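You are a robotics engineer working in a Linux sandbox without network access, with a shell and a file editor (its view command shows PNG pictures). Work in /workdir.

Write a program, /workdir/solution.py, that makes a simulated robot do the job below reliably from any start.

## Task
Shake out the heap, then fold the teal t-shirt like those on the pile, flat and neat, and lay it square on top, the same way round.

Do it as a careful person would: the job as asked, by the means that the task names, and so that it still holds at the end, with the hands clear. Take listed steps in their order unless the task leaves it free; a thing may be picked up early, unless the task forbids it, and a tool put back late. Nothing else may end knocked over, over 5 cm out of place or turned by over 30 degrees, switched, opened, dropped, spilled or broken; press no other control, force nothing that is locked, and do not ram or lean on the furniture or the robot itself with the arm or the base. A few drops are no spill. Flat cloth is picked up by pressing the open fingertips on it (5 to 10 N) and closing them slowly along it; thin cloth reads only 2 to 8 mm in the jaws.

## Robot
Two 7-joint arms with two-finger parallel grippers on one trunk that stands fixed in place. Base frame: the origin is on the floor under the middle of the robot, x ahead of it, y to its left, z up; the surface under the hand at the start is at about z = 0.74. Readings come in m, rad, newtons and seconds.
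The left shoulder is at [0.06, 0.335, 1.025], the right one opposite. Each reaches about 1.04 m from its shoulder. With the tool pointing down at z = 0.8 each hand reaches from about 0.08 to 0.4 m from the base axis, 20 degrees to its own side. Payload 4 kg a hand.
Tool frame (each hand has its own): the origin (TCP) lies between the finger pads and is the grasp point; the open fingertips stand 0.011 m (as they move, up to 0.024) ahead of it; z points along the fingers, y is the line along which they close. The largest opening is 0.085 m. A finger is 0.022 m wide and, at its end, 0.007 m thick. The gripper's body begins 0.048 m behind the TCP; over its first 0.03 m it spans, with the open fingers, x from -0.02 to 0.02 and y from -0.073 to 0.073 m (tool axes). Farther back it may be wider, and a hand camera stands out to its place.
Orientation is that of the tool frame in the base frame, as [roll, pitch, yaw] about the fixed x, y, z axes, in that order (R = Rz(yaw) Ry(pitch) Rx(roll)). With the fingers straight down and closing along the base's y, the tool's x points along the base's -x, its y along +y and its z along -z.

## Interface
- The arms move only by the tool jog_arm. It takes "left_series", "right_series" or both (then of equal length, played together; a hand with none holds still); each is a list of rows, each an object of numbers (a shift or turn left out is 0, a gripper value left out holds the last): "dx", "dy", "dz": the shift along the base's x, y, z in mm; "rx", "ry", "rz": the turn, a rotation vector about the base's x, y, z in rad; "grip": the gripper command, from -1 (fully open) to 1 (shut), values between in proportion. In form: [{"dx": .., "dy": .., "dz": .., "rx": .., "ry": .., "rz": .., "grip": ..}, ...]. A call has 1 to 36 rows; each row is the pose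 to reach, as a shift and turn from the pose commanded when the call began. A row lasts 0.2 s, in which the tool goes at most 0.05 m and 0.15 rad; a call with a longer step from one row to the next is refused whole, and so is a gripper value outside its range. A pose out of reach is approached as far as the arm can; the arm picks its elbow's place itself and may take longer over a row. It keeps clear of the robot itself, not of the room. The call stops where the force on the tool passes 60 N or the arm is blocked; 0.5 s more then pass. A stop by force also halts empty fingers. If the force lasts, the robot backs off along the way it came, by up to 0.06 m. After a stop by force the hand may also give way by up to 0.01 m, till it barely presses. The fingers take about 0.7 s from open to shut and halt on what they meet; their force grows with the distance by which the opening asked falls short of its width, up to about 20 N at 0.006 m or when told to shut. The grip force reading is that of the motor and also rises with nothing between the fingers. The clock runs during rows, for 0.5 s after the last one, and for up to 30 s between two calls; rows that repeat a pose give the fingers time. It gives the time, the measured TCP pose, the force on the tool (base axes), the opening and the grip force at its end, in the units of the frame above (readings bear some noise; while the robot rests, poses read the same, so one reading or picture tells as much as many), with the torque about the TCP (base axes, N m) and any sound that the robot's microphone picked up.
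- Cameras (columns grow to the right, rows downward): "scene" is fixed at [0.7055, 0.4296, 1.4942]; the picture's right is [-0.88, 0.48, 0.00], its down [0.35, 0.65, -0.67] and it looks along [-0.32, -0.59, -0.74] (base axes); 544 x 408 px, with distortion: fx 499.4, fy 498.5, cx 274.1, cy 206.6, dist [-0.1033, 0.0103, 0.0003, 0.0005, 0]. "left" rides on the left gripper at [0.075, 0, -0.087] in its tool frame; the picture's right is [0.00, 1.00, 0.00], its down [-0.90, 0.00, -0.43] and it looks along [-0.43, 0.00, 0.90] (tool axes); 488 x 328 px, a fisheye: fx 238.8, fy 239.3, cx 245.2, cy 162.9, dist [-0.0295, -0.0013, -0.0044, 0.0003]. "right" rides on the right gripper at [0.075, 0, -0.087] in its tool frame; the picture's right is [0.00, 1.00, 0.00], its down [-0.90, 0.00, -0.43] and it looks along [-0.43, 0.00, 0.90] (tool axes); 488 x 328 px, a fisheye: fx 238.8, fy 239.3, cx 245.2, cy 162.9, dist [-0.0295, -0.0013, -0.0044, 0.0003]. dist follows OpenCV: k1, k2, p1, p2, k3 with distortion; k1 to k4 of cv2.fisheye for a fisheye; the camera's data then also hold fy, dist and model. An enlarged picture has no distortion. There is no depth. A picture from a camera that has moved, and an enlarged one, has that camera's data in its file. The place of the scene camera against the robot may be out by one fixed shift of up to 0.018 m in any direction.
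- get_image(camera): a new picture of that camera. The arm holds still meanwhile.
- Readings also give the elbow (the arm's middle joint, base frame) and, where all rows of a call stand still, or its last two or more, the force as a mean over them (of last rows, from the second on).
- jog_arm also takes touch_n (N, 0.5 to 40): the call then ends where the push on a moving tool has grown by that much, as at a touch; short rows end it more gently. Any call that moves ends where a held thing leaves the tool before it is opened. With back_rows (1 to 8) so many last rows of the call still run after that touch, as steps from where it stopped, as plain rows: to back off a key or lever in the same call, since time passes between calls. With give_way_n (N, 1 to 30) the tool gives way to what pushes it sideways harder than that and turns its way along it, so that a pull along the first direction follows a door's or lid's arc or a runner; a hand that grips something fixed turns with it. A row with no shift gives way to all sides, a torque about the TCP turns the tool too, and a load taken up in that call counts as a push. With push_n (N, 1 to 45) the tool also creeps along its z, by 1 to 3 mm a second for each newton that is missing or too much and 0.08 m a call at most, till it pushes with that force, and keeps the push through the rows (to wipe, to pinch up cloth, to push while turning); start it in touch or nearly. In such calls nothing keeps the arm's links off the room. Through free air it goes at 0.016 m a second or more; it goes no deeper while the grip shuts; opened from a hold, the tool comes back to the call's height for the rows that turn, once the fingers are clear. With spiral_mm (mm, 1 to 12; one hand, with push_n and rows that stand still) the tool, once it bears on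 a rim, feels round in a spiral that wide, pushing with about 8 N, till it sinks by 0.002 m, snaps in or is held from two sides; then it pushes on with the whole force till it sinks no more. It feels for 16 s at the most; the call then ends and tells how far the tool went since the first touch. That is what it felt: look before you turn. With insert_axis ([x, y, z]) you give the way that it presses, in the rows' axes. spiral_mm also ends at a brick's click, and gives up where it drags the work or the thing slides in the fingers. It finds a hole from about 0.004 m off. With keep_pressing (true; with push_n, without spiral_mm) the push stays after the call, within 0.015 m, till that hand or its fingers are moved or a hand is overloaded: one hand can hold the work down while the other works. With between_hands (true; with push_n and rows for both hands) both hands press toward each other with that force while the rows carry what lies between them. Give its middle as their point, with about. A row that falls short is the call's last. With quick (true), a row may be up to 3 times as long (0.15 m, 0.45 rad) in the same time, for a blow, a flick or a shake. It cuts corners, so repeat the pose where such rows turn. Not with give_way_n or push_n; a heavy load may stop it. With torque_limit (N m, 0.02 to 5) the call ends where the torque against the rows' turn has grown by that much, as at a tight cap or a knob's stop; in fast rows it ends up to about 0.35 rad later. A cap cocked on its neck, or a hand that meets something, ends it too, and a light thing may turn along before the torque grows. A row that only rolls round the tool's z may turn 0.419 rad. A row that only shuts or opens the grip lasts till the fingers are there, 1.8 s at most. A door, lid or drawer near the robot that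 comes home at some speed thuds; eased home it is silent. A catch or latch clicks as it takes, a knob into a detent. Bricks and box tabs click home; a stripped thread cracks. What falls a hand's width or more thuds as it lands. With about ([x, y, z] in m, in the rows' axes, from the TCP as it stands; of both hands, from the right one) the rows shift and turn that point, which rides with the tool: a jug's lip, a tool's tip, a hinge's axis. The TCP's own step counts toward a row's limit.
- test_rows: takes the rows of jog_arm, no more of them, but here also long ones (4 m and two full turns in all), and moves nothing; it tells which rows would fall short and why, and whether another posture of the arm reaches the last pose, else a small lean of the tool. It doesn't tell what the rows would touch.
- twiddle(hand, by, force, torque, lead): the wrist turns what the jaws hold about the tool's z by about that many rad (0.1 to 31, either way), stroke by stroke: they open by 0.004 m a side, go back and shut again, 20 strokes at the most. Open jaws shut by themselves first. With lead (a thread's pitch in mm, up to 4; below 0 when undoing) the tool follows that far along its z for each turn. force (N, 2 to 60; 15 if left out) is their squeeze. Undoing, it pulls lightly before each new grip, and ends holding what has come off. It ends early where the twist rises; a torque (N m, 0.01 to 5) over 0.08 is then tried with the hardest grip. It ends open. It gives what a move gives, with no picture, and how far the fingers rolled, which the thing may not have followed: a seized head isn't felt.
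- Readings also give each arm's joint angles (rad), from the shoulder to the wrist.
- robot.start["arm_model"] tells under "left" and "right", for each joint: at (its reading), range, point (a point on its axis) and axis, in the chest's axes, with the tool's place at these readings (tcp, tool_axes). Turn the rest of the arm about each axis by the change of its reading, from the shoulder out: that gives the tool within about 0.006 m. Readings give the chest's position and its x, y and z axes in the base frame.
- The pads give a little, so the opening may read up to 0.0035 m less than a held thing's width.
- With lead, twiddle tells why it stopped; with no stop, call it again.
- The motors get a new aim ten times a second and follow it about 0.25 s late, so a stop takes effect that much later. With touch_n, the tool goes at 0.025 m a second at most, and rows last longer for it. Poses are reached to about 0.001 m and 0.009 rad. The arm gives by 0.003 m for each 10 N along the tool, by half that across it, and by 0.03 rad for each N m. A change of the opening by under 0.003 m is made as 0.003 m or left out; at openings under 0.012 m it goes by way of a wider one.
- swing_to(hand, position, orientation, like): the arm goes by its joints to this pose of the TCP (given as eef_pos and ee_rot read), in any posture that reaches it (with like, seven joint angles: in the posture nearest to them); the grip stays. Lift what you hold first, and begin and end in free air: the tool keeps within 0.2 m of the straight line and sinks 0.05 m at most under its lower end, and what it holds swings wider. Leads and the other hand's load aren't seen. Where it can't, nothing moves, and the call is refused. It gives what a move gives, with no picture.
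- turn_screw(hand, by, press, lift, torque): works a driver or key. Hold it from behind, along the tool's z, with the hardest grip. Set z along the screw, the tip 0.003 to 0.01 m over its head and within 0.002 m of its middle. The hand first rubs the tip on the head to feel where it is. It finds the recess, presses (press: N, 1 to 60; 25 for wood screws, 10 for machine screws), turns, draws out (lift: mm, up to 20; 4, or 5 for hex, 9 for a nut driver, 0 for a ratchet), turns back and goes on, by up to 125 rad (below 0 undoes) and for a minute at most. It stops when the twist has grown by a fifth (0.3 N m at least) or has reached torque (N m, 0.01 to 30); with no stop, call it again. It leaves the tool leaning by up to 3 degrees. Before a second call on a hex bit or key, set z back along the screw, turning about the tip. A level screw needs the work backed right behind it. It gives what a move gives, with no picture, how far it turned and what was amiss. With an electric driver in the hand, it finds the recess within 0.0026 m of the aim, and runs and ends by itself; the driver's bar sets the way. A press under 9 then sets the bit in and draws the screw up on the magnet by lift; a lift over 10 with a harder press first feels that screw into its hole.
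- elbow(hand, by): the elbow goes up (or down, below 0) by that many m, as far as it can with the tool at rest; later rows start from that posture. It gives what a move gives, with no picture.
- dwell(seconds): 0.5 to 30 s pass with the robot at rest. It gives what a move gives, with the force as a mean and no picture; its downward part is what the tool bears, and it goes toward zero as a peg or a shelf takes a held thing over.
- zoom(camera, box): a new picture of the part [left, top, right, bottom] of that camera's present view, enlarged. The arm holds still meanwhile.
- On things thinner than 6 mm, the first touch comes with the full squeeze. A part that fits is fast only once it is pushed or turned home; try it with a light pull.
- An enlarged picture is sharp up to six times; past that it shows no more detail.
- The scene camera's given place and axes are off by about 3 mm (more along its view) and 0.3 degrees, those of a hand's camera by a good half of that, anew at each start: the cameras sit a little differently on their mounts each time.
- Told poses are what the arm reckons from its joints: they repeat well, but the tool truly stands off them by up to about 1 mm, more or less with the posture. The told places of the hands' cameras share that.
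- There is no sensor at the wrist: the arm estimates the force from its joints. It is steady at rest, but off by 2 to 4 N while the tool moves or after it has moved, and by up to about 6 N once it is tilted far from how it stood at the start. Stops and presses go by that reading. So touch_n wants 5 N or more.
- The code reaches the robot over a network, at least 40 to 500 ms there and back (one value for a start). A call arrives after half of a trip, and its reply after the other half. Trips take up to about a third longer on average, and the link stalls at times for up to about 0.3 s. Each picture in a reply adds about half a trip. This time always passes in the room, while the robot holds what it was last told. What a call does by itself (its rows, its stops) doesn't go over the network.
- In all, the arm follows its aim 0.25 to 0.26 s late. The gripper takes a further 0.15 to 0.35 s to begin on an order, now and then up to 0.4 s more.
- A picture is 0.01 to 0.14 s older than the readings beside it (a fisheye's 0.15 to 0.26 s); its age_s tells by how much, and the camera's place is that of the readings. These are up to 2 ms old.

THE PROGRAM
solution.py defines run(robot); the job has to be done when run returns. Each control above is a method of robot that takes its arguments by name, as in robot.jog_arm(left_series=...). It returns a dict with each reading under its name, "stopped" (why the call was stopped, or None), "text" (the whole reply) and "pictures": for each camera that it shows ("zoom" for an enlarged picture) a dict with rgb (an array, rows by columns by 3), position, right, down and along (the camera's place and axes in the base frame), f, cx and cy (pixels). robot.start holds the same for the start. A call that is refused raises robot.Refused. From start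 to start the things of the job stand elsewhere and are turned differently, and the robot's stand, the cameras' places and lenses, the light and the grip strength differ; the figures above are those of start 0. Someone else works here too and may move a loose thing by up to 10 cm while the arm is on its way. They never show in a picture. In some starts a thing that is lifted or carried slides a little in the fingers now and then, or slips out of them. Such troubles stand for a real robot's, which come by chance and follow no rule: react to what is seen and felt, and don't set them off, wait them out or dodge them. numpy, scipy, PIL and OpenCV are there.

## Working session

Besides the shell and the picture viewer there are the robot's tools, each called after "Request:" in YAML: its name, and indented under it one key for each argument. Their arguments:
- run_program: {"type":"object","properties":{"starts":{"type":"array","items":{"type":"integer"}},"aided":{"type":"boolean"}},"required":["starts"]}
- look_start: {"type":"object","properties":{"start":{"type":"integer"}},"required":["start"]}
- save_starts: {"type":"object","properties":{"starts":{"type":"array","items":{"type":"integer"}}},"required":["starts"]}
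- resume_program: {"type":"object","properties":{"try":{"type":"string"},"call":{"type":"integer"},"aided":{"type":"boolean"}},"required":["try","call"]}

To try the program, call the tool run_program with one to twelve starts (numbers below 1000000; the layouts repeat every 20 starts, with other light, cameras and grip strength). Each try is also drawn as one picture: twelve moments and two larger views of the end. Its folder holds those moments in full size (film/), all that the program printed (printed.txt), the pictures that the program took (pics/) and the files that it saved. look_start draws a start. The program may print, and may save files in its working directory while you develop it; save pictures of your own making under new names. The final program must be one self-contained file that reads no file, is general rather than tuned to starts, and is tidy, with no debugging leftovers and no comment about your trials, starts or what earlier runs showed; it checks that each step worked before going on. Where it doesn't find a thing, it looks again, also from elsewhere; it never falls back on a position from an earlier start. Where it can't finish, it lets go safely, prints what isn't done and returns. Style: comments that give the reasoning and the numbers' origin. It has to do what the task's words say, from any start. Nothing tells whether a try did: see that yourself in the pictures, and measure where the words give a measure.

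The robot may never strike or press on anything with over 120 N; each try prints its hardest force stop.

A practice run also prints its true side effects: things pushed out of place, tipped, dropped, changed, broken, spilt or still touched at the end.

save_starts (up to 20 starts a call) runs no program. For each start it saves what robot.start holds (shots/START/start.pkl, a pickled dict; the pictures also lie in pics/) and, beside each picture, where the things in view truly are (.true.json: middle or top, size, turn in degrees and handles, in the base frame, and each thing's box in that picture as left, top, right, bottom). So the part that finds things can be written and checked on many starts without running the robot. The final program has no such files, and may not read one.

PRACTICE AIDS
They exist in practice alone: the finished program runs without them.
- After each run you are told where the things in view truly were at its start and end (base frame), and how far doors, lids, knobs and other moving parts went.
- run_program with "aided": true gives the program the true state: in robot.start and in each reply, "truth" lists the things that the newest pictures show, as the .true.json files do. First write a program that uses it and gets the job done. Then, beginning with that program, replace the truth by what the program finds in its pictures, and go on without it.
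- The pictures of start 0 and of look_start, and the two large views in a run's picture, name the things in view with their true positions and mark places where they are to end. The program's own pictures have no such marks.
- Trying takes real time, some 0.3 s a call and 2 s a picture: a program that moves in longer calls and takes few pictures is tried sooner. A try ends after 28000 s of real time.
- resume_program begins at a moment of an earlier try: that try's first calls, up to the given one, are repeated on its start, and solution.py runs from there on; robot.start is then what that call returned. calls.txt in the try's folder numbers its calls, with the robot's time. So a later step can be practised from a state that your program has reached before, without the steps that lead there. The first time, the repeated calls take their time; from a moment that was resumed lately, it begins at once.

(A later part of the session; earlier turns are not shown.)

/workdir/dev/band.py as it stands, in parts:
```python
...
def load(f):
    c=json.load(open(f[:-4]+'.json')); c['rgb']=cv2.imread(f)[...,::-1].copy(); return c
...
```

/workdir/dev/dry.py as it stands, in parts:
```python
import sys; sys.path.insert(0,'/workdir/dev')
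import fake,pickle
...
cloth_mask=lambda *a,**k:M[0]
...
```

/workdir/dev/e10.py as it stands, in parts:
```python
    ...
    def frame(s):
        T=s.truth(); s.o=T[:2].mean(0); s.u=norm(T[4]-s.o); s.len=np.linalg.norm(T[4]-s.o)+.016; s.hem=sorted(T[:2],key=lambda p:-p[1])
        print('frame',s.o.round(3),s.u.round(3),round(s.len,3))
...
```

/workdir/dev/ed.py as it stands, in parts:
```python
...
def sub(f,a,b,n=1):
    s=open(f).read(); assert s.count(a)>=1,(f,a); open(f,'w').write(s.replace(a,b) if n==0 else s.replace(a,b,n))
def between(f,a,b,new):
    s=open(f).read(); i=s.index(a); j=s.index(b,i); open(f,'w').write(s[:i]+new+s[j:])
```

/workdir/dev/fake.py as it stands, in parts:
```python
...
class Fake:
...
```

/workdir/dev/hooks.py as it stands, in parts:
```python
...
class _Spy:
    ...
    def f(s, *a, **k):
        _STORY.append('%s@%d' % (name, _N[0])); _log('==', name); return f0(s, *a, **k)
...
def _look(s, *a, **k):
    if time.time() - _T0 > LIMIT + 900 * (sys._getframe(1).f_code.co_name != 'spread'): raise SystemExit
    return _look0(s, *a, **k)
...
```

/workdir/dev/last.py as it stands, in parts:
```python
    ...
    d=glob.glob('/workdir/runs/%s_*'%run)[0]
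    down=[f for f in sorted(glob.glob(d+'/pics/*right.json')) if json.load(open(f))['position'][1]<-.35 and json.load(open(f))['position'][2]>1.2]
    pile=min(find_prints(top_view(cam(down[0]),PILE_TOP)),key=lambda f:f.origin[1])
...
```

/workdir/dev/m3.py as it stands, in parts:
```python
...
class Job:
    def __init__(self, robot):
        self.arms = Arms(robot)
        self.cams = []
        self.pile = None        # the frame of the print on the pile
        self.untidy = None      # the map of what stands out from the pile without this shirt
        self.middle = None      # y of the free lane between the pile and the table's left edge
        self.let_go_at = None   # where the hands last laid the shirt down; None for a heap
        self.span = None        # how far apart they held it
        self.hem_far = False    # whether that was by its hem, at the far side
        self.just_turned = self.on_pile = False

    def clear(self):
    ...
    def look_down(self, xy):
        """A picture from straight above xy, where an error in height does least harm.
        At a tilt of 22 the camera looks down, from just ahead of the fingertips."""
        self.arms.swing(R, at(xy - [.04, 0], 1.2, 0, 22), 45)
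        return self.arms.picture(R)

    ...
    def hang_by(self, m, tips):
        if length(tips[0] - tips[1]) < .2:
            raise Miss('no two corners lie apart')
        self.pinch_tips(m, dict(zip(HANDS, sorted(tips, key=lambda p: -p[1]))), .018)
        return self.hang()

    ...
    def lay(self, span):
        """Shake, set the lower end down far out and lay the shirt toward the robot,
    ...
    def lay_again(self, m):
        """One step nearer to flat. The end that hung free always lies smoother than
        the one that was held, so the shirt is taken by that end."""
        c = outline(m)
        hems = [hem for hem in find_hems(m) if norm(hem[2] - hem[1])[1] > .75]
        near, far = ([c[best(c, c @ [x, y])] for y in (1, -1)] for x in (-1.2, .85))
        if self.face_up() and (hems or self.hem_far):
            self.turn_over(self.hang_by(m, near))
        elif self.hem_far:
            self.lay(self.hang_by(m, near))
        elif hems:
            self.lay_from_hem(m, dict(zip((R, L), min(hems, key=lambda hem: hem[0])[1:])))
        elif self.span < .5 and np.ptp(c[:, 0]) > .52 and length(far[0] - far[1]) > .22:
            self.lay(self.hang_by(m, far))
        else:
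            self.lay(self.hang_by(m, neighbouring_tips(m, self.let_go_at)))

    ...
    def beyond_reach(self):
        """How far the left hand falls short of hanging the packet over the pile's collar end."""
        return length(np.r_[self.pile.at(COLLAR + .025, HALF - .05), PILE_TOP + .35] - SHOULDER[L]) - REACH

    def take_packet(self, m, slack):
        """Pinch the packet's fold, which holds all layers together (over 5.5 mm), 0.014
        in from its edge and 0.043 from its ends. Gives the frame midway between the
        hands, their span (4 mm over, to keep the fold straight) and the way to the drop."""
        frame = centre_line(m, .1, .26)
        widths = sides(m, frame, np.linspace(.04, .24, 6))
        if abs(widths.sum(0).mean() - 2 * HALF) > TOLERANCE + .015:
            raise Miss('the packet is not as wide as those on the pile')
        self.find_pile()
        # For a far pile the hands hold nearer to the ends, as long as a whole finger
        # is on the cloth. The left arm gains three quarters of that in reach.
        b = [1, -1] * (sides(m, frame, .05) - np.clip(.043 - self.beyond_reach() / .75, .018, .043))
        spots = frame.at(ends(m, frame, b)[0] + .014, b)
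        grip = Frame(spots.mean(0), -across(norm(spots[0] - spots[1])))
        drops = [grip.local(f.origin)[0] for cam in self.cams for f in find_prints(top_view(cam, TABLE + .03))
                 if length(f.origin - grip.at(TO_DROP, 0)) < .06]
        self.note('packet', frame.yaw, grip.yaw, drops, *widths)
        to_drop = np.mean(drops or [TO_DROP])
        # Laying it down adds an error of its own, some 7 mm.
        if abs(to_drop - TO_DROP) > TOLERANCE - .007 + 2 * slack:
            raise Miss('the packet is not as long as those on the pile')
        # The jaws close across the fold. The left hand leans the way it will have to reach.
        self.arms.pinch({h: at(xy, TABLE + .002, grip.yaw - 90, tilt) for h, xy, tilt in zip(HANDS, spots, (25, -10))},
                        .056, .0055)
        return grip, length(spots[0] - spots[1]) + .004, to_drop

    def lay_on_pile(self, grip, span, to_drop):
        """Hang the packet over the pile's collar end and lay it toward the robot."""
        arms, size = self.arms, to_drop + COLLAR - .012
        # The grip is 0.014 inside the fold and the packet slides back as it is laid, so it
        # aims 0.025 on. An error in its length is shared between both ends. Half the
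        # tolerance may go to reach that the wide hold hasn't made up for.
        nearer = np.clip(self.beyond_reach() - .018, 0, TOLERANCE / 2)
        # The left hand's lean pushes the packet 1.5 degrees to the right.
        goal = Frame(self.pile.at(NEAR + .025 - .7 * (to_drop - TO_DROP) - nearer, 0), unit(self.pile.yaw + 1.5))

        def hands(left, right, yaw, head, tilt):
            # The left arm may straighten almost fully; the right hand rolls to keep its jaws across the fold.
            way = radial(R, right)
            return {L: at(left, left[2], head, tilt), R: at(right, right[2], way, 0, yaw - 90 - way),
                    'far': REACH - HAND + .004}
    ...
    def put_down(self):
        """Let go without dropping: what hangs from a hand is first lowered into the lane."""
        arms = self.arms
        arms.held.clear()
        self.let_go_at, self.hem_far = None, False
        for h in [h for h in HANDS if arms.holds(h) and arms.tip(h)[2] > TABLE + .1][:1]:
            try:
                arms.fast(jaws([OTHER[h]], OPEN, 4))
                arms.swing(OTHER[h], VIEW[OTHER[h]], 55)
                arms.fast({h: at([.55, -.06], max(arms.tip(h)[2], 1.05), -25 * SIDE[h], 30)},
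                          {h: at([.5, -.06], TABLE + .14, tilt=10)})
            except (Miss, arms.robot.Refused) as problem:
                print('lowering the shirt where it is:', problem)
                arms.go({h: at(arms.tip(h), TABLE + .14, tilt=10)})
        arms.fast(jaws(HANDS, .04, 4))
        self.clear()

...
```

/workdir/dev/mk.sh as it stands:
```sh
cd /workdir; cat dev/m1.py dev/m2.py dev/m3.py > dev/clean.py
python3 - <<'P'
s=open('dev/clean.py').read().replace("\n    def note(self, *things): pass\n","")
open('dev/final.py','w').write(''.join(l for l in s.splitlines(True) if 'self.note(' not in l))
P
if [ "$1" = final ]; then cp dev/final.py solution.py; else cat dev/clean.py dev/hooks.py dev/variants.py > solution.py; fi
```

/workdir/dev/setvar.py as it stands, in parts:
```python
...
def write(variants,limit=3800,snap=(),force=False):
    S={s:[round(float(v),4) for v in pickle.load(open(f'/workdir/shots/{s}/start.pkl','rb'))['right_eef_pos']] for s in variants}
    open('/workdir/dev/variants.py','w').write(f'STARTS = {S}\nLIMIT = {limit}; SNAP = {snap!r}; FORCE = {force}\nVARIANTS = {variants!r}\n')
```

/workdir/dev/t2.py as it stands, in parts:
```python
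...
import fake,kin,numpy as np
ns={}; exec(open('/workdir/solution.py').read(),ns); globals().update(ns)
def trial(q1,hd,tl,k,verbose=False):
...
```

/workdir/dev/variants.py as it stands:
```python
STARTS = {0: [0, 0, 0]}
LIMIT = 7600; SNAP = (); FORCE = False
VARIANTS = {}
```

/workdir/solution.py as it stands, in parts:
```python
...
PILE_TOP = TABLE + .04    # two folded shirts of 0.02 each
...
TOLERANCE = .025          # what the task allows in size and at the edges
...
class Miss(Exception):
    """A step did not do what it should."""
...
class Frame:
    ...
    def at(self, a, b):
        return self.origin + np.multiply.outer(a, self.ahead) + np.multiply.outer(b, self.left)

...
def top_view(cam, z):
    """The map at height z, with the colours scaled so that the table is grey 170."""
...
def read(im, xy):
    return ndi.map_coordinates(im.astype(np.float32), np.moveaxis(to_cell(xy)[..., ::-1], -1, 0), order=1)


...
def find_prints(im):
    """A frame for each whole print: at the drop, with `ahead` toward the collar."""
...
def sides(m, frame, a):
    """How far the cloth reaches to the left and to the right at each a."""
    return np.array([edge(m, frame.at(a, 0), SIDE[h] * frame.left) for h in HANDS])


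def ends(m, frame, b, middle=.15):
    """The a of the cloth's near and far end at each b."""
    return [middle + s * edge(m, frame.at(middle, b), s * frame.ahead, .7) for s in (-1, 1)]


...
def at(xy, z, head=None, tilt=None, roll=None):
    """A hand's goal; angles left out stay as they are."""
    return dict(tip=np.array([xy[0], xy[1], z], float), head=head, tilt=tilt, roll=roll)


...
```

View /workdir/pics/t.png

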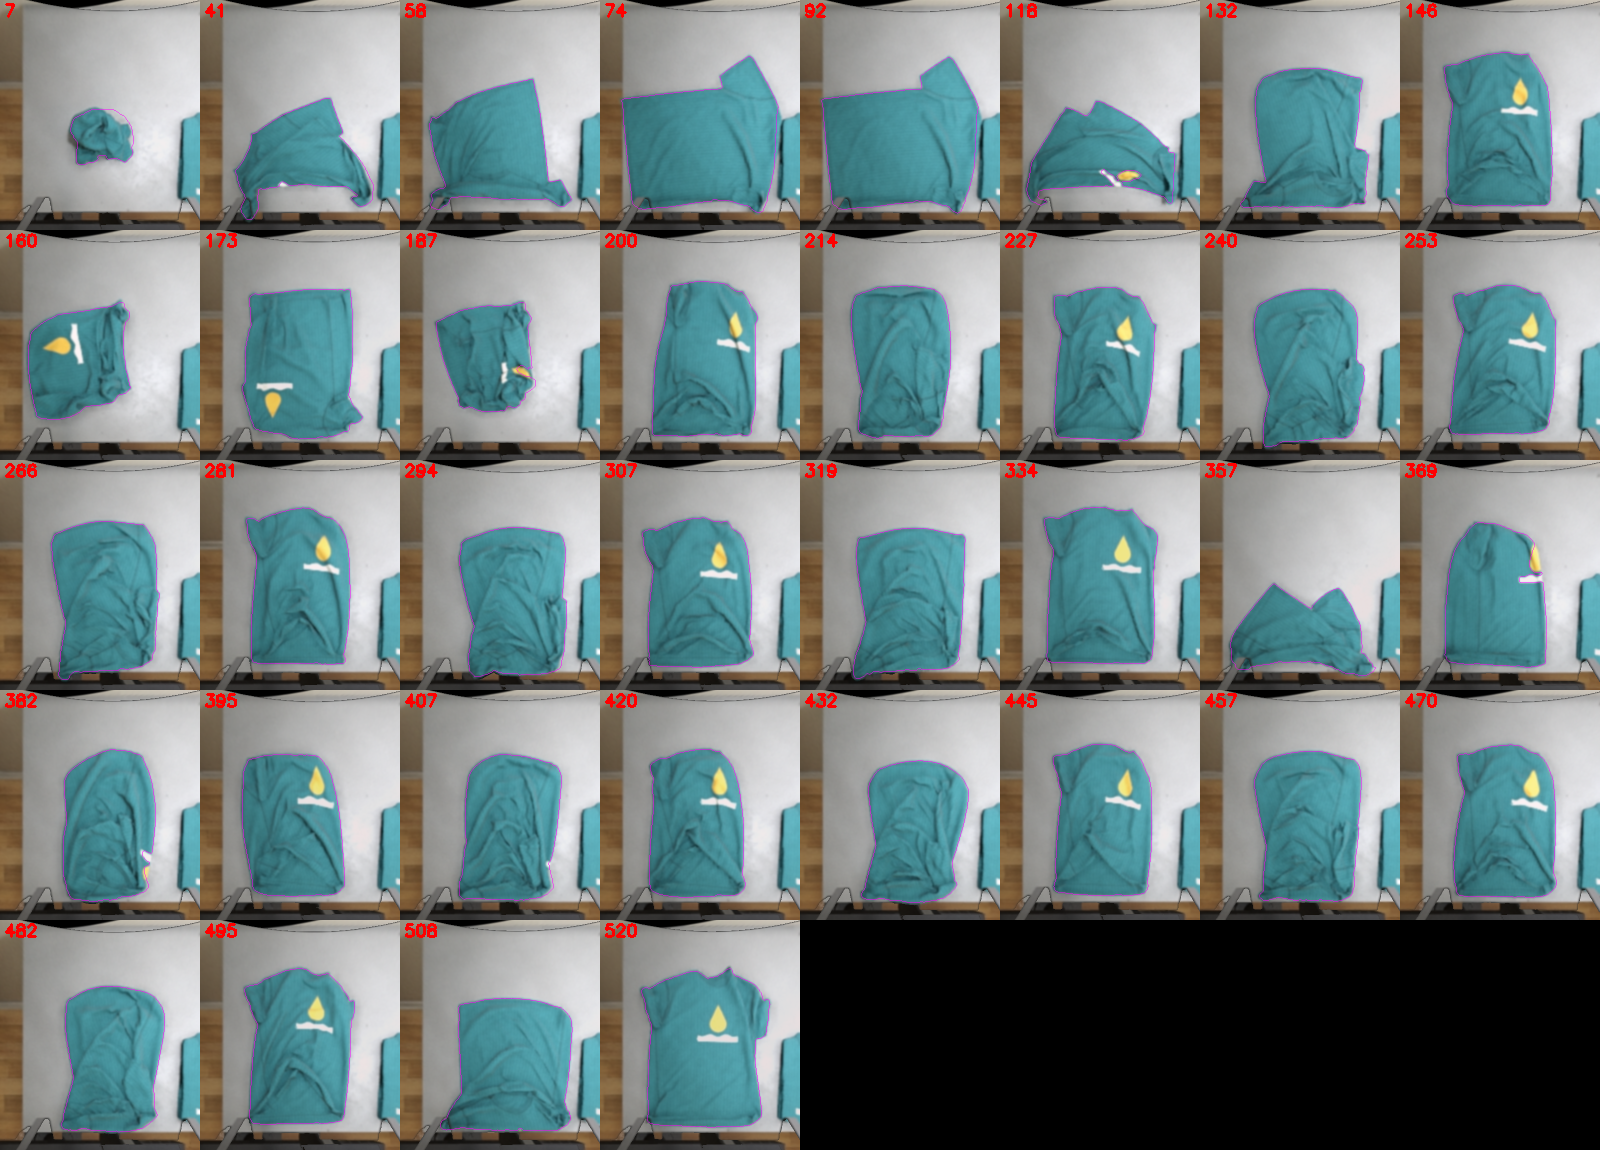

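```bash
cd /workdir; cp dev/m3.py dev/m3_v29.py; python3 - <<'P'
exec(open('/workdir/dev/ed.py').read())
sub(m3,"""        self.just_turned = self.on_pile = False
""","""        self.swaps = 0          # how often it was laid end for end with no hem in sight
        self.just_turned = self.on_pile = False
""")
sub(m3,"""            self.lay(self.hang_by(m, far))
""","""            # Rolled about its length, a shirt has false corners, and holding those keeps it
            # so. A new shake-out costs about four turns, so it gets no more than that.
            self.swaps += 1
            if self.swaps == 4:
                raise Miss('the shirt stays rolled')
            self.lay(self.hang_by(m, far))
""")
sub(m3,"        self.let_go_at, self.hem_far = None, False\n","        self.let_go_at, self.hem_far, self.swaps = None, False, 0\n")
between(m3,"        # For a far pile the hands hold nearer","        spots = frame.at(ends","""        # Hanging it askew makes up for 0.04 of reach. For a pile farther still, the hands
        # hold nearer to the ends, as long as a whole finger is on the cloth. That gains
        # three quarters of the way, but lets the shoulders flare.
        b = [1, -1] * (sides(m, frame, .05) - np.clip(.043 - (self.beyond_reach() - .04) / .75, .018, .043))
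""")
sub(m3,"""        # aims 0.025 on. An error in its length is shared between both ends. Half the
        # tolerance may go to reach that the wide hold hasn't made up for.
        nearer = np.clip(self.beyond_reach() - .018, 0, TOLERANCE / 2)""","""        # aims 0.025 on. An error in its length is shared between both ends. For a pile
        # out of reach it is laid nearer, by half the tolerance at most.
        nearer = np.clip(self.beyond_reach(), 0, TOLERANCE / 2)""")
sub('/workdir/dev/hooks.py',"LIMIT + 900 *","LIMIT + 600 *")
s=open('/workdir/dev/variants.py').read().replace('LIMIT = 7600','LIMIT = 2700'); open('/workdir/dev/variants.py','w').write(s)
P
sh dev/mk.sh final; awk 'length>120' solution.py; diff dev/final_v29.py solution.py; cd /tmp/w; python3 /workdir/dev/dry.py uft | grep "SHORT\|MISS\|start\|Error" | tr '\n' ';'
cat > /tmp/swap.py <<'P'
import glob,json,sys,cv2
sys.path.insert(0,'/workdir/dev')
import fake
exec(open('/workdir/solution.py').read())
def cam(f):
    c=json.load(open(f)); c['rgb']=cv2.imread(f.replace('.json','.png'))[...,::-1].copy(); return c
d='/workdir/runs/035_start213/pics/'; fs=sorted(glob.glob(d+'*right.json'))
j=Job(fake.Fake()); j.pile=min(find_prints(top_view(cam(fs[2]),PILE_TOP)),key=lambda f:f.origin[1]); j.middle=-.12; j.look_down(j.pile.origin)  if 0 else 0
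j.span=.4; j.let_go_at=[np.array([.27,.08]),np.array([.27,-.3])]; j.hang_by=lambda m,t:.4; j.lay=lambda s:0
for n in 200,214,227,240:
    j.cams=[cam(d+'%03d_left.json'%(n-1)),cam(d+'%03d_right.json'%n)]
    try: j.lay_again(cloth_mask(j.cams,j.pile)); print(n,j.swaps)
    except Miss as e: print(n,e); j.put_down(); print(j.swaps,j.let_go_at)
P
python3 /tmp/swap.py | grep -v gap; cd /workdir; sh dev/mk.sh; tail -4 solution.py
```

```text
632a633
>         self.swaps = 0          # how often it was laid end for end with no hem in sight
837a839,843
>             # Rolled about its length, a shirt has false corners, and holding those keeps it
>             # so. A new shake-out costs about four turns, so it gets no more than that.
>             self.swaps += 1
>             if self.swaps == 4:
>                 raise Miss('the shirt stays rolled')
957,959c963,966
<         # For a far pile the hands hold nearer to the ends, as long as a whole finger
<         # is on the cloth. The left arm gains three quarters of that in reach.
<         b = [1, -1] * (sides(m, frame, .05) - np.clip(.043 - self.beyond_reach() / .75, .018, .043))
---
>         # Hanging it askew makes up for 0.04 of reach. For a pile farther still, the hands
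>         # hold nearer to the ends, as long as a whole finger is on the cloth. That gains
>         # three quarters of the way, but lets the shoulders flare.
>         b = [1, -1] * (sides(m, frame, .05) - np.clip(.043 - (self.beyond_reach() - .04) / .75, .018, .043))
977,979c984,986
<         # aims 0.025 on. An error in its length is shared between both ends. Half the
<         # tolerance may go to reach that the wide hold hasn't made up for.
<         nearer = np.clip(self.beyond_reach() - .018, 0, TOLERANCE / 2)
---
>         # aims 0.025 on. An error in its length is shared between both ends. For a pile
>         # out of reach it is laid nearer, by half the tolerance at most.
>         nearer = np.clip(self.beyond_reach(), 0, TOLERANCE / 2)
1060c1067
<         self.let_go_at, self.hem_far = None, False
---
>         self.let_go_at, self.hem_far, self.swaps = None, False, 0
     start 0.337 0.0 0.0;     start 0.338 0.0 0.0;     start 0.338 17.0 0.034;     start 0.338 0.0 0.0;     start 0.338 3.0 0.006;   MISS the side did not stay folded in;   MISS the side did not stay folded in;200 1
214 2
227 3
240 the shirt stays rolled
0 None

STARTS = {0: [0, 0, 0]}
LIMIT = 2700; SNAP = (); FORCE = False
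VARIANTS = {}
```

Request:
run_program:
  starts: [250,270,290,310,213,251]
  aided: true

```text
start 250: the program ran to its end; ended at 391 s after 96 calls; force stops 0; side effects: none; picture: runs/036_start250/film.png
truly, at the start (base frame, m): teal t-shirt middle [0.498, -0.122, 0.78], its own corners (two of the hem, then the upper outer ends) [[0.372, -0.118, 0.742], [0.519, -0.111, 0.741], [0.4, -0.244, 0.741], [0.419, -0.058, 0.741]], the middle of its top edge [0.633, -0.152, 0.743], 13% lying open
truly, at the end (base frame, m): teal t-shirt middle [0.421, -0.632, 0.793], its own corners (two of the hem, then the upper outer ends) [[0.546, -0.611, 0.792], [0.54, -0.7, 0.79], [0.492, -0.642, 0.785], [0.476, -0.597, 0.791]], the middle of its top edge [0.601, -0.649, 0.781], 27% lying open
variant 0 None
on the pile: 0.368 by 0.288 m, from 0.138 left to 0.150 right, the print 0.007 m and -0 degrees off
CHECK OK
done: the shirt lies folded on the pile
shake_out@7 779 hang_by@28 690 lay_from_hem@40 464 fold_side@55 fold_side@64 fold_over@73 take_packet@83 calls 96 real 2073

start 270: the program ran to its end; ended at 476 s after 114 calls; force stops 0; side effects: tee is still touched; picture: runs/036_start270/film.png
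truly, at the start (base frame, m): teal t-shirt middle [0.498, -0.122, 0.78], its own corners (two of the hem, then the upper outer ends) [[0.372, -0.118, 0.742], [0.519, -0.111, 0.741], [0.4, -0.244, 0.741], [0.42, -0.058, 0.741]], the middle of its top edge [0.633, -0.152, 0.743], 13% lying open
truly, at the end (base frame, m): teal t-shirt middle [0.608, -0.128, 0.744], its own corners (two of the hem, then the upper outer ends) [[0.957, 0.109, 0.742], [0.972, -0.338, 0.749], [0.442, -0.393, 0.741], [0.406, 0.134, 0.746]], the middle of its top edge [0.313, -0.137, 0.747], 94% lying open
variant 0 None
time limit
shake_out@7 764 hang_by@28 515 hang_by@40 693 lay_from_hem@52 485 hang_by@67 527 turn_over@72 lay_from_hem@79 477 hang_by@92 609 lay_from_hem@104 466 calls 114 real 2789

start 290: the program ran to its end; ended at 512 s after 117 calls; force stops 0; side effects: tee is still touched; picture: runs/036_start290/film.png
truly, at the start (base frame, m): teal t-shirt middle [0.498, -0.122, 0.78], its own corners (two of the hem, then the upper outer ends) [[0.372, -0.118, 0.742], [0.519, -0.111, 0.741], [0.4, -0.244, 0.741], [0.42, -0.058, 0.741]], the middle of its top edge [0.633, -0.152, 0.743], 13% lying open
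truly, at the end (base frame, m): teal t-shirt middle [0.612, -0.129, 0.744], its own corners (two of the hem, then the upper outer ends) [[0.975, -0.346, 0.742], [0.957, 0.106, 0.745], [0.421, 0.127, 0.741], [0.47, -0.384, 0.741]], the middle of its top edge [0.306, -0.133, 0.742], 94% lying open
variant 0 None
attempt 1: the sides were not folded in evenly
time limit
shake_out@7 751 hang_by@28 593 lay_from_hem@40 462 fold_side@53 fold_side@62 fold_over@71 put_down@71 shake_out@76 778 hang_by@97 687 lay_from_hem@109 478 calls 117 real 2851

start 310: the program ran to its end; ended at 552 s after 138 calls; force stops 0; side effects: tee is still touched; picture: runs/036_start310/film.png
truly, at the start (base frame, m): teal t-shirt middle [0.498, -0.122, 0.78], its own corners (two of the hem, then the upper outer ends) [[0.372, -0.118, 0.742], [0.519, -0.111, 0.741], [0.4, -0.244, 0.741], [0.42, -0.058, 0.741]], the middle of its top edge [0.633, -0.152, 0.743], 13% lying open
truly, at the end (base frame, m): teal t-shirt middle [0.421, -0.097, 0.756], its own corners (two of the hem, then the upper outer ends) [[0.541, -0.178, 0.744], [0.277, -0.343, 0.744], [0.686, -0.152, 0.746], [0.28, 0.117, 0.75]], the middle of its top edge [0.442, 0.138, 0.742], 38% lying open; folded t-shirt middle [0.452, -0.637, 0.769], turned -96.0 degrees; folded t-shirt middle [0.466, -0.643, 0.749], turned -97.0 degrees
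variant 0 None
on the pile: 0.363 by 0.298 m, from 0.142 left to 0.156 right, the print 0.011 m and 3 degrees off
attempt 1: the shirt sticks out beyond the pile
time limit
shake_out@7 620 lay_from_hem@28 358 hang_by@40 651 lay_from_hem@52 470 fold_side@67 fold_side@76 fold_over@85 take_packet@95 put_down@108 take_back@110 put_down@114 shake_out@122 777 calls 138 real 3106

start 213: the program ran to its end; ended at 571 s after 146 calls; force stops 0; side effects: none; picture: runs/036_start213/film.png
truly, at the start (base frame, m): teal t-shirt middle [0.506, -0.135, 0.793], its own corners (two of the hem, then the upper outer ends) [[0.426, -0.105, 0.742], [0.454, -0.119, 0.742], [0.409, -0.216, 0.751], [0.429, -0.183, 0.748]], the middle of its top edge [0.535, -0.127, 0.836], 11% lying open
truly, at the end (base frame, m): teal t-shirt middle [0.414, -0.574, 0.793], its own corners (two of the hem, then the upper outer ends) [[0.541, -0.566, 0.79], [0.534, -0.616, 0.787], [0.488, -0.595, 0.798], [0.456, -0.55, 0.79]], the middle of its top edge [0.59, -0.563, 0.79], 26% lying open
variant 0 None
on the pile: 0.355 by 0.272 m, from 0.138 left to 0.134 right, the print 0.016 m and 1 degrees off
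CHECK OK
done: the shirt lies folded on the pile
shake_out@7 735 hang_by@28 574 lay_from_hem@40 480 hang_by@55 526 turn_over@60 lay_from_hem@67 479 hang_by@80 570 lay_from_hem@92 477 fold_side@105 fold_side@114 fold_over@123 take_packet@133 calls 146 real 3002

start 251: the program ran to its end; ended at 505 s after 129 calls; force stops 0; side effects: tee is still touched; picture: runs/036_start251/film.png
truly, at the start (base frame, m): teal t-shirt middle [0.506, -0.135, 0.793], its own corners (two of the hem, then the upper outer ends) [[0.426, -0.105, 0.742], [0.454, -0.119, 0.742], [0.409, -0.216, 0.751], [0.429, -0.183, 0.748]], the middle of its top edge [0.535, -0.127, 0.836], 11% lying open
truly, at the end (base frame, m): teal t-shirt middle [0.605, -0.133, 0.744], its own corners (two of the hem, then the upper outer ends) [[0.96, 0.108, 0.743], [0.964, -0.365, 0.748], [0.42, -0.396, 0.742], [0.415, 0.11, 0.741]], the middle of its top edge [0.297, -0.138, 0.742], 94% lying open
variant 0 None
time limit
shake_out@7 773 hang_by@28 575 lay_from_hem@40 456 hang_by@55 578 turn_over@60 lay_from_hem@67 472 hang_by@80 666 lay_from_hem@92 451 hang_by@107 518 lay_from_hem@119 465 calls 129 real 2712
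```

```bash
cd /workdir && cat dev/mk.sh && sh dev/mk.sh final && echo "--- hooks:" && grep -n "note\|_Spy\|truth\|imwrite\|open(" solution.py; echo "--- long lines:"; awk 'length>120' solution.py | wc -l; python3 -c "exec(open('solution.py').read()); print('loads', callable(run))"; wc -l solution.py; echo "--- diff vs v29"; diff dev/final_v29.py solution.py
```

```text
cd /workdir; cat dev/m1.py dev/m2.py dev/m3.py > dev/clean.py
python3 - <<'P'
s=open('dev/clean.py').read().replace("\n    def note(self, *things): pass\n","")
open('dev/final.py','w').write(''.join(l for l in s.splitlines(True) if 'self.note(' not in l))
P
if [ "$1" = final ]; then cp dev/final.py solution.py; else cat dev/clean.py dev/hooks.py dev/variants.py > solution.py; fi
--- hooks:
--- long lines:
0
loads True
1108 solution.py
--- diff vs v29
632a633
>         self.swaps = 0          # how often it was laid end for end with no hem in sight
837a839,843
>             # Rolled about its length, a shirt has false corners, and holding those keeps it
>             # so. A new shake-out costs about four turns, so it gets no more than that.
>             self.swaps += 1
>             if self.swaps == 4:
>                 raise Miss('the shirt stays rolled')
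957,959c963,966
<         # For a far pile the hands hold nearer to the ends, as long as a whole finger
<         # is on the cloth. The left arm gains three quarters of that in reach.
<         b = [1, -1] * (sides(m, frame, .05) - np.clip(.043 - self.beyond_reach() / .75, .018, .043))
---
>         # Hanging it askew makes up for 0.04 of reach. For a pile farther still, the hands
>         # hold nearer to the ends, as long as a whole finger is on the cloth. That gains
>         # three quarters of the way, but lets the shoulders flare.
>         b = [1, -1] * (sides(m, frame, .05) - np.clip(.043 - (self.beyond_reach() - .04) / .75, .018, .043))
977,979c984,986
<         # aims 0.025 on. An error in its length is shared between both ends. Half the
<         # tolerance may go to reach that the wide hold hasn't made up for.
<         nearer = np.clip(self.beyond_reach() - .018, 0, TOLERANCE / 2)
---
>         # aims 0.025 on. An error in its length is shared between both ends. For a pile
>         # out of reach it is laid nearer, by half the tolerance at most.
>         nearer = np.clip(self.beyond_reach(), 0, TOLERANCE / 2)
1060c1067
<         self.let_go_at, self.hem_far = None, False
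---
>         self.let_go_at, self.hem_far, self.swaps = None, False, 0
```

```bash
cd /workdir && ls -la && ls -lat dev | head -20 && ls -t tries 2>/dev/null | head -20
```

```text
total 88
drwxr-xr-x   7 agent agent  4096 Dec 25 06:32 .
drwxr-xr-x  22 root  root   4096 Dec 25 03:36 ..
drwxr-xr-x   3 agent agent  4096 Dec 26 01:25 dev
-rw-r--r--   1 agent agent  1699 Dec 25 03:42 geo.py
drwxr-xr-x   2 agent agent  4096 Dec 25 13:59 pics
drwxr-xr-x 148 agent agent  4096 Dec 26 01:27 runs
drwxr-xr-x  64 agent agent  4096 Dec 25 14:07 shots
-rw-r--r--   1 agent agent 54446 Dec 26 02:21 solution.py
drwxr-xr-x   3 agent agent  4096 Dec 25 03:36 start0
total 672
-rw-r--r-- 1 agent agent 54446 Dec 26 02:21 final.py
-rw-r--r-- 1 agent agent 55063 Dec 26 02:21 clean.py
-rw-r--r-- 1 agent agent    77 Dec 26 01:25 variants.py
-rw-r--r-- 1 agent agent  5528 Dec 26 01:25 hooks.py
-rw-r--r-- 1 agent agent 27472 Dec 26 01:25 m3.py
-rw-r--r-- 1 agent agent 26991 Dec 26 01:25 m3_v29.py
drwxr-xr-x 3 agent agent  4096 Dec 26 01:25 .
-rw-r--r-- 1 agent agent 53965 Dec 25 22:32 final_v29.py
-rw-r--r-- 1 agent agent 14616 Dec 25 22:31 m1.py
-rw-r--r-- 1 agent agent  2004 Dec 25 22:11 res.py
-rw-r--r-- 1 agent agent  1152 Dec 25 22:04 last.py
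-rw-r--r-- 1 agent agent  2334 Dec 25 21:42 dry.py
-rw-r--r-- 1 agent agent 12975 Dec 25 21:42 m2_v28.py
-rw-r--r-- 1 agent agent 14518 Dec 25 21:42 m1_v28.py
-rw-r--r-- 1 agent agent 25276 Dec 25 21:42 m3_v28.py
-rw-r--r-- 1 agent agent  1804 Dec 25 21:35 ends.py
-rw-r--r-- 1 agent agent 52159 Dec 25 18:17 final_v28.py
-rw-r--r-- 1 agent agent  3005 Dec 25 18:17 fake.py
-rw-r--r-- 1 agent agent 12975 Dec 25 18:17 m2.py
```

```bash
cd /workdir && ls -d runs/036* runs/035* && ls runs/036*250* runs/036*213* | head -40
```

```text
runs/035_start213
runs/035_start214
runs/035_start215
runs/035_start216
runs/035_start217
runs/035_start218
runs/035_start219
runs/035_start220
runs/035_start228
runs/035_start230
runs/035_start231
runs/035_start232
runs/036_start213
runs/036_start250
runs/036_start251
runs/036_start270
runs/036_start290
runs/036_start310
runs/036_start213:
calls.txt
film
film.png
log.txt
look007.png
look011.png
look017.png
look028.png
look040.png
look055.png
look067.png
look080.png
look092.png
look105.png
look114.png
look123.png
look133.png
mask007.npz
mask011.npz
mask017.npz
mask028.npz
mask040.npz
mask055.npz
mask067.npz
mask080.npz
mask092.npz
mask105.npz
mask114.npz
mask123.npz
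mask133.npz
pics
pile146.png
printed.txt
solution.py
truth004.json
truth005.json
truth007.json
truth011.json
truth017.json
```

```bash
cd /workdir && sed -n 1,40p solution.py && echo ... && sed -n 940,1108p solution.py; python3 -m pyflakes solution.py 2>&1 | head
```

```text
"""Shake out a heaped t-shirt, fold it like those on the pile and lay it on top.

1. Shake out: the shirt is shaken by one end, then by the end that hangs lowest,
   and is then stretched between both hands, shaken and laid down.
2. Spread: it is taken up by two corners and laid down again until it lies flat
   and face down with its collar toward the robot; face up, it is turned over.
3. Fold: both sides go in, then the collar half goes over the hem half, so that
   collar and print lie on top and point away from the robot, as on the pile.
4. Stack: the packet is lifted by its fold and laid on the pile, print over print.

Each step is checked in the pictures or by the opening of the jaws. Cloth can't
be nudged into shape, so a fold that went wrong is shaken out and made anew.
Lengths are in m and angles in degrees, in the base frame.
"""
import cv2
import numpy as np
from scipy import ndimage as ndi
from scipy.spatial.transform import Rotation as Rot

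# The robot, from its description and its arm model.
HANDS = L, R = 'left', 'right'
SIDE = {L: 1, R: -1}
OTHER = {L: R, R: L}
SHOULDER = {h: np.array([.06, .335 * SIDE[h], 1.025]) for h in HANDS}
UPPER_ARM, FOREARM = .421, .314
TIP = .023                # the shut fingertips stand this far ahead of the TCP
HAND = .3095 + TIP        # from the wrist to the fingertips
REACH = 1.06              # from the shoulder to the fingertips; the straight arm is 0.007 longer
OPEN = .085

# The workplace: the table spans x = 0.21 to 1.03 and ends at y = 0.19 on the left.
TABLE = .739
PILE_TOP = TABLE + .04    # two folded shirts of 0.02 each
LEFT_LIMIT = .175         # up to here a fingertip still has the table under it

# The shirt is 0.68 long and 0.46 wide. Its chest bears a yellow drop with a white
# band below. Folded, it reaches this far from the middle of the drop: down to the
# fold, up to the tips of the collar and to either side.
NEAR, COLLAR, HALF = -.115, .23, .135
BAND = -.069
...
        def arc(part, z, tilt):
            return {h: at(frame.at(a + 2 * part * (fold - a), b[i] + .002 * SIDE[h]), TABLE + z, tilt=tilt)
                    for i, h in enumerate(HANDS)}

        # Again a gable, lower than the 0.3 that the shoulders could rise.
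        arms.go(arc(.03, .04, None), arc(.42, .26, 10), arc(.6, .24, 10), step=.035)
        arms.go(arc(.95, .055, 20), arc(1, .028, 15), *let_go(HANDS), step=.028)

    # ---- stacking

    def beyond_reach(self):
        """How far the left hand falls short of hanging the packet over the pile's collar end."""
        return length(np.r_[self.pile.at(COLLAR + .025, HALF - .05), PILE_TOP + .35] - SHOULDER[L]) - REACH

    def take_packet(self, m, slack):
        """Pinch the packet's fold, which holds all layers together (over 5.5 mm), 0.014
        in from its edge and 0.043 from its ends. Gives the frame midway between the
        hands, their span (4 mm over, to keep the fold straight) and the way to the drop."""
        frame = centre_line(m, .1, .26)
        widths = sides(m, frame, np.linspace(.04, .24, 6))
        if abs(widths.sum(0).mean() - 2 * HALF) > TOLERANCE + .015:
            raise Miss('the packet is not as wide as those on the pile')
        self.find_pile()
        # Hanging it askew makes up for 0.04 of reach. For a pile farther still, the hands
        # hold nearer to the ends, as long as a whole finger is on the cloth. That gains
        # three quarters of the way, but lets the shoulders flare.
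        b = [1, -1] * (sides(m, frame, .05) - np.clip(.043 - (self.beyond_reach() - .04) / .75, .018, .043))
        spots = frame.at(ends(m, frame, b)[0] + .014, b)
        grip = Frame(spots.mean(0), -across(norm(spots[0] - spots[1])))
        drops = [grip.local(f.origin)[0] for cam in self.cams for f in find_prints(top_view(cam, TABLE + .03))
                 if length(f.origin - grip.at(TO_DROP, 0)) < .06]
        to_drop = np.mean(drops or [TO_DROP])
        # Laying it down adds an error of its own, some 7 mm.
        if abs(to_drop - TO_DROP) > TOLERANCE - .007 + 2 * slack:
            raise Miss('the packet is not as long as those on the pile')
        # The jaws close across the fold. The left hand leans the way it will have to reach.
        self.arms.pinch({h: at(xy, TABLE + .002, grip.yaw - 90, tilt) for h, xy, tilt in zip(HANDS, spots, (25, -10))},
                        .056, .0055)
        return grip, length(spots[0] - spots[1]) + .004, to_drop

    def lay_on_pile(self, grip, span, to_drop):
        """Hang the packet over the pile's collar end and lay it toward the robot."""
        arms, size = self.arms, to_drop + COLLAR - .012
        # The grip is 0.014 inside the fold and the packet slides back as it is laid, so it
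        # aims 0.025 on. An error in its length is shared between both ends. For a pile
        # out of reach it is laid nearer, by half the tolerance at most.
        nearer = np.clip(self.beyond_reach(), 0, TOLERANCE / 2)
        # The left hand's lean pushes the packet 1.5 degrees to the right.
        goal = Frame(self.pile.at(NEAR + .025 - .7 * (to_drop - TO_DROP) - nearer, 0), unit(self.pile.yaw + 1.5))

        def hands(left, right, yaw, head, tilt):
            # The left arm may straighten almost fully; the right hand rolls to keep its jaws across the fold.
            way = radial(R, right)
            return {L: at(left, left[2], head, tilt), R: at(right, right[2], way, 0, yaw - 90 - way),
                    'far': REACH - HAND + .004}

        def level(f, a, z, head, tilt):
            return hands(np.r_[f.at(a, span / 2), z], np.r_[f.at(a, -span / 2), z], f.yaw, head, tilt)

        # If that is still too far, the hands stay aside and the packet hangs askew: each
        # degree swings its lower end outward by 2 mm, until at 18 a shoulder would roll
        # under. It is turned by as much, so that it still unrolls square.
        for aside in np.arange(0, .15, .002):
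            skew = min(aside / .002, 18)
            cos, sin = unit(skew)
            along = unit(goal.yaw + skew - 90)
            left = np.r_[goal.at(size + .012, span / 2) - aside * along, PILE_TOP + .018 + size * cos]
            if length(left - SHOULDER[L]) < REACH:
                break
        right, lower = left + span * np.r_[cos * along, sin], np.r_[.025 * across(along), .055]
        arms.go(level(grip, .005, TABLE + .04, grip.yaw - 90, 25),
                level(grip, .1, PILE_TOP + size + .03, -75, 45), step=.03)
        self.on_pile = True
        arms.go(hands(left, right, goal.yaw + skew, radial(L, left), 70), pause(5), step=.03, short=.03)
        arms.go(hands(left - lower, right - lower, goal.yaw + skew, radial(L, left), 70),
                level(goal, .035, PILE_TOP + .05, -80, 45), level(goal, 0, PILE_TOP + .022, -85, 40),
                *let_go(HANDS), step=.025)
        self.clear()
        arms.swing(L, VIEW[L], 55)

    def check_pile(self, slack):
        """From above, the shirt's print must lie over the pile's, and the outline of both
        together must be the pile's within the task's tolerance."""
        self.cams = [self.look_down(self.pile.at((NEAR + COLLAR) / 2, 0))]
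        prints = [f for f in find_prints(top_view(self.cams[0], PILE_TOP + .025))
                  if length(f.origin - self.pile.origin) < .15]
        found = blobs(self.like_pile(self.cams[0]), .003)
        if not prints or not found:
            raise Miss('the print does not show on the pile')
        c = outline(found[0])
        a, b = self.pile.local(c[read(self.untidy, c) < .5])
        shift, turn = length(prints[0].origin - self.pile.origin), wrap(prints[0].yaw - self.pile.yaw)
        print(f'on the pile: {np.ptp(a):.3f} by {np.ptp(b):.3f} m, from {b.max():.3f} left to {-b.min():.3f} right, '
              f'the print {shift:.3f} m and {turn:.0f} degrees off')
        if len(found) > 1 and area(found[1]) > .01:
            raise Miss('the shirt lies beside the pile')
        if shift > TOLERANCE + slack or abs(turn) > 8:
            raise Miss('the shirt does not lie square on the pile')
        # The thick fold is above the map's plane and looks 4 mm too far out. A side that
        # overhangs droops below it and looks 3 mm too far in, while on the other side
        # the pile shows and adds to the width.
        excess = NEAR - .004 - a.min(), a.max() - COLLAR, abs(b).max() + .003 - HALF, np.ptp(b) - .003 - 2 * HALF
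        if max(excess) > TOLERANCE + slack:
            raise Miss('the shirt sticks out beyond the pile')

    # ---- when something has gone wrong

    def take_back(self):
        """Lift the shirt off the pile, wherever on it the fingers get cloth."""
        arms = self.arms
        self.clear()
        arms.swing(L, VIEW[L], 55)
        self.on_pile = False
        for a, b in (.12, .05), (-.06, 0), (.12, -.08):
            xy = self.pile.at(a, b)
            try:
                arms.pinch({R: at(xy, PILE_TOP + .003, radial(R, xy), 0)}, .04)
            except Miss:
                arms.fast(arms.up([R], .1))
                continue
            arms.go({R: at(self.pile.at(.15, 0), PILE_TOP + .55, 0, 45)})
            return self.put_down()

    def put_down(self):
        """Let go without dropping: what hangs from a hand is first lowered into the lane."""
        arms = self.arms
        arms.held.clear()
        self.let_go_at, self.hem_far, self.swaps = None, False, 0
        for h in [h for h in HANDS if arms.holds(h) and arms.tip(h)[2] > TABLE + .1][:1]:
            try:
                arms.fast(jaws([OTHER[h]], OPEN, 4))
                arms.swing(OTHER[h], VIEW[OTHER[h]], 55)
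                arms.fast({h: at([.55, -.06], max(arms.tip(h)[2], 1.05), -25 * SIDE[h], 30)},
                          {h: at([.5, -.06], TABLE + .14, tilt=10)})
            except (Miss, arms.robot.Refused) as problem:
                print('lowering the shirt where it is:', problem)
                arms.go({h: at(arms.tip(h), TABLE + .14, tilt=10)})
        arms.fast(jaws(HANDS, .04, 4))
        self.clear()


def run(robot):
    job = Job(robot)
    # An outline that is nothing like a shirt can leave a measure with no points to go by.
    trouble = Miss, robot.Refused, ValueError, IndexError
    for attempt in range(4):
        try:
            if job.on_pile:
                job.take_back()
            m, frame = job.spread()
            for hand in R, L:
                m = job.fold_side(m, frame, hand)
            job.fold_over(m)
            # Once two attempts are spent, a fold isn't undone for what is within the measure's error.
            slack = .004 * max(attempt - 1, 0)
            job.lay_on_pile(*job.take_packet(job.look(), slack))
            job.check_pile(slack)
            print('done: the shirt lies folded on the pile')
            return
        except trouble as problem:
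            print('attempt %d: %s' % (attempt + 1, problem))
        try:
            job.put_down()
        except trouble as problem:
            print('while letting go:', problem)
        # An attempt with all its turns lasts 900 s, so this ends the job within some 40 minutes.
        if job.arms.last['clock'] > 1600:
            break
    print('not done: the shirt does not lie neatly folded on the pile')
python3.13: No module named pyflakes
```

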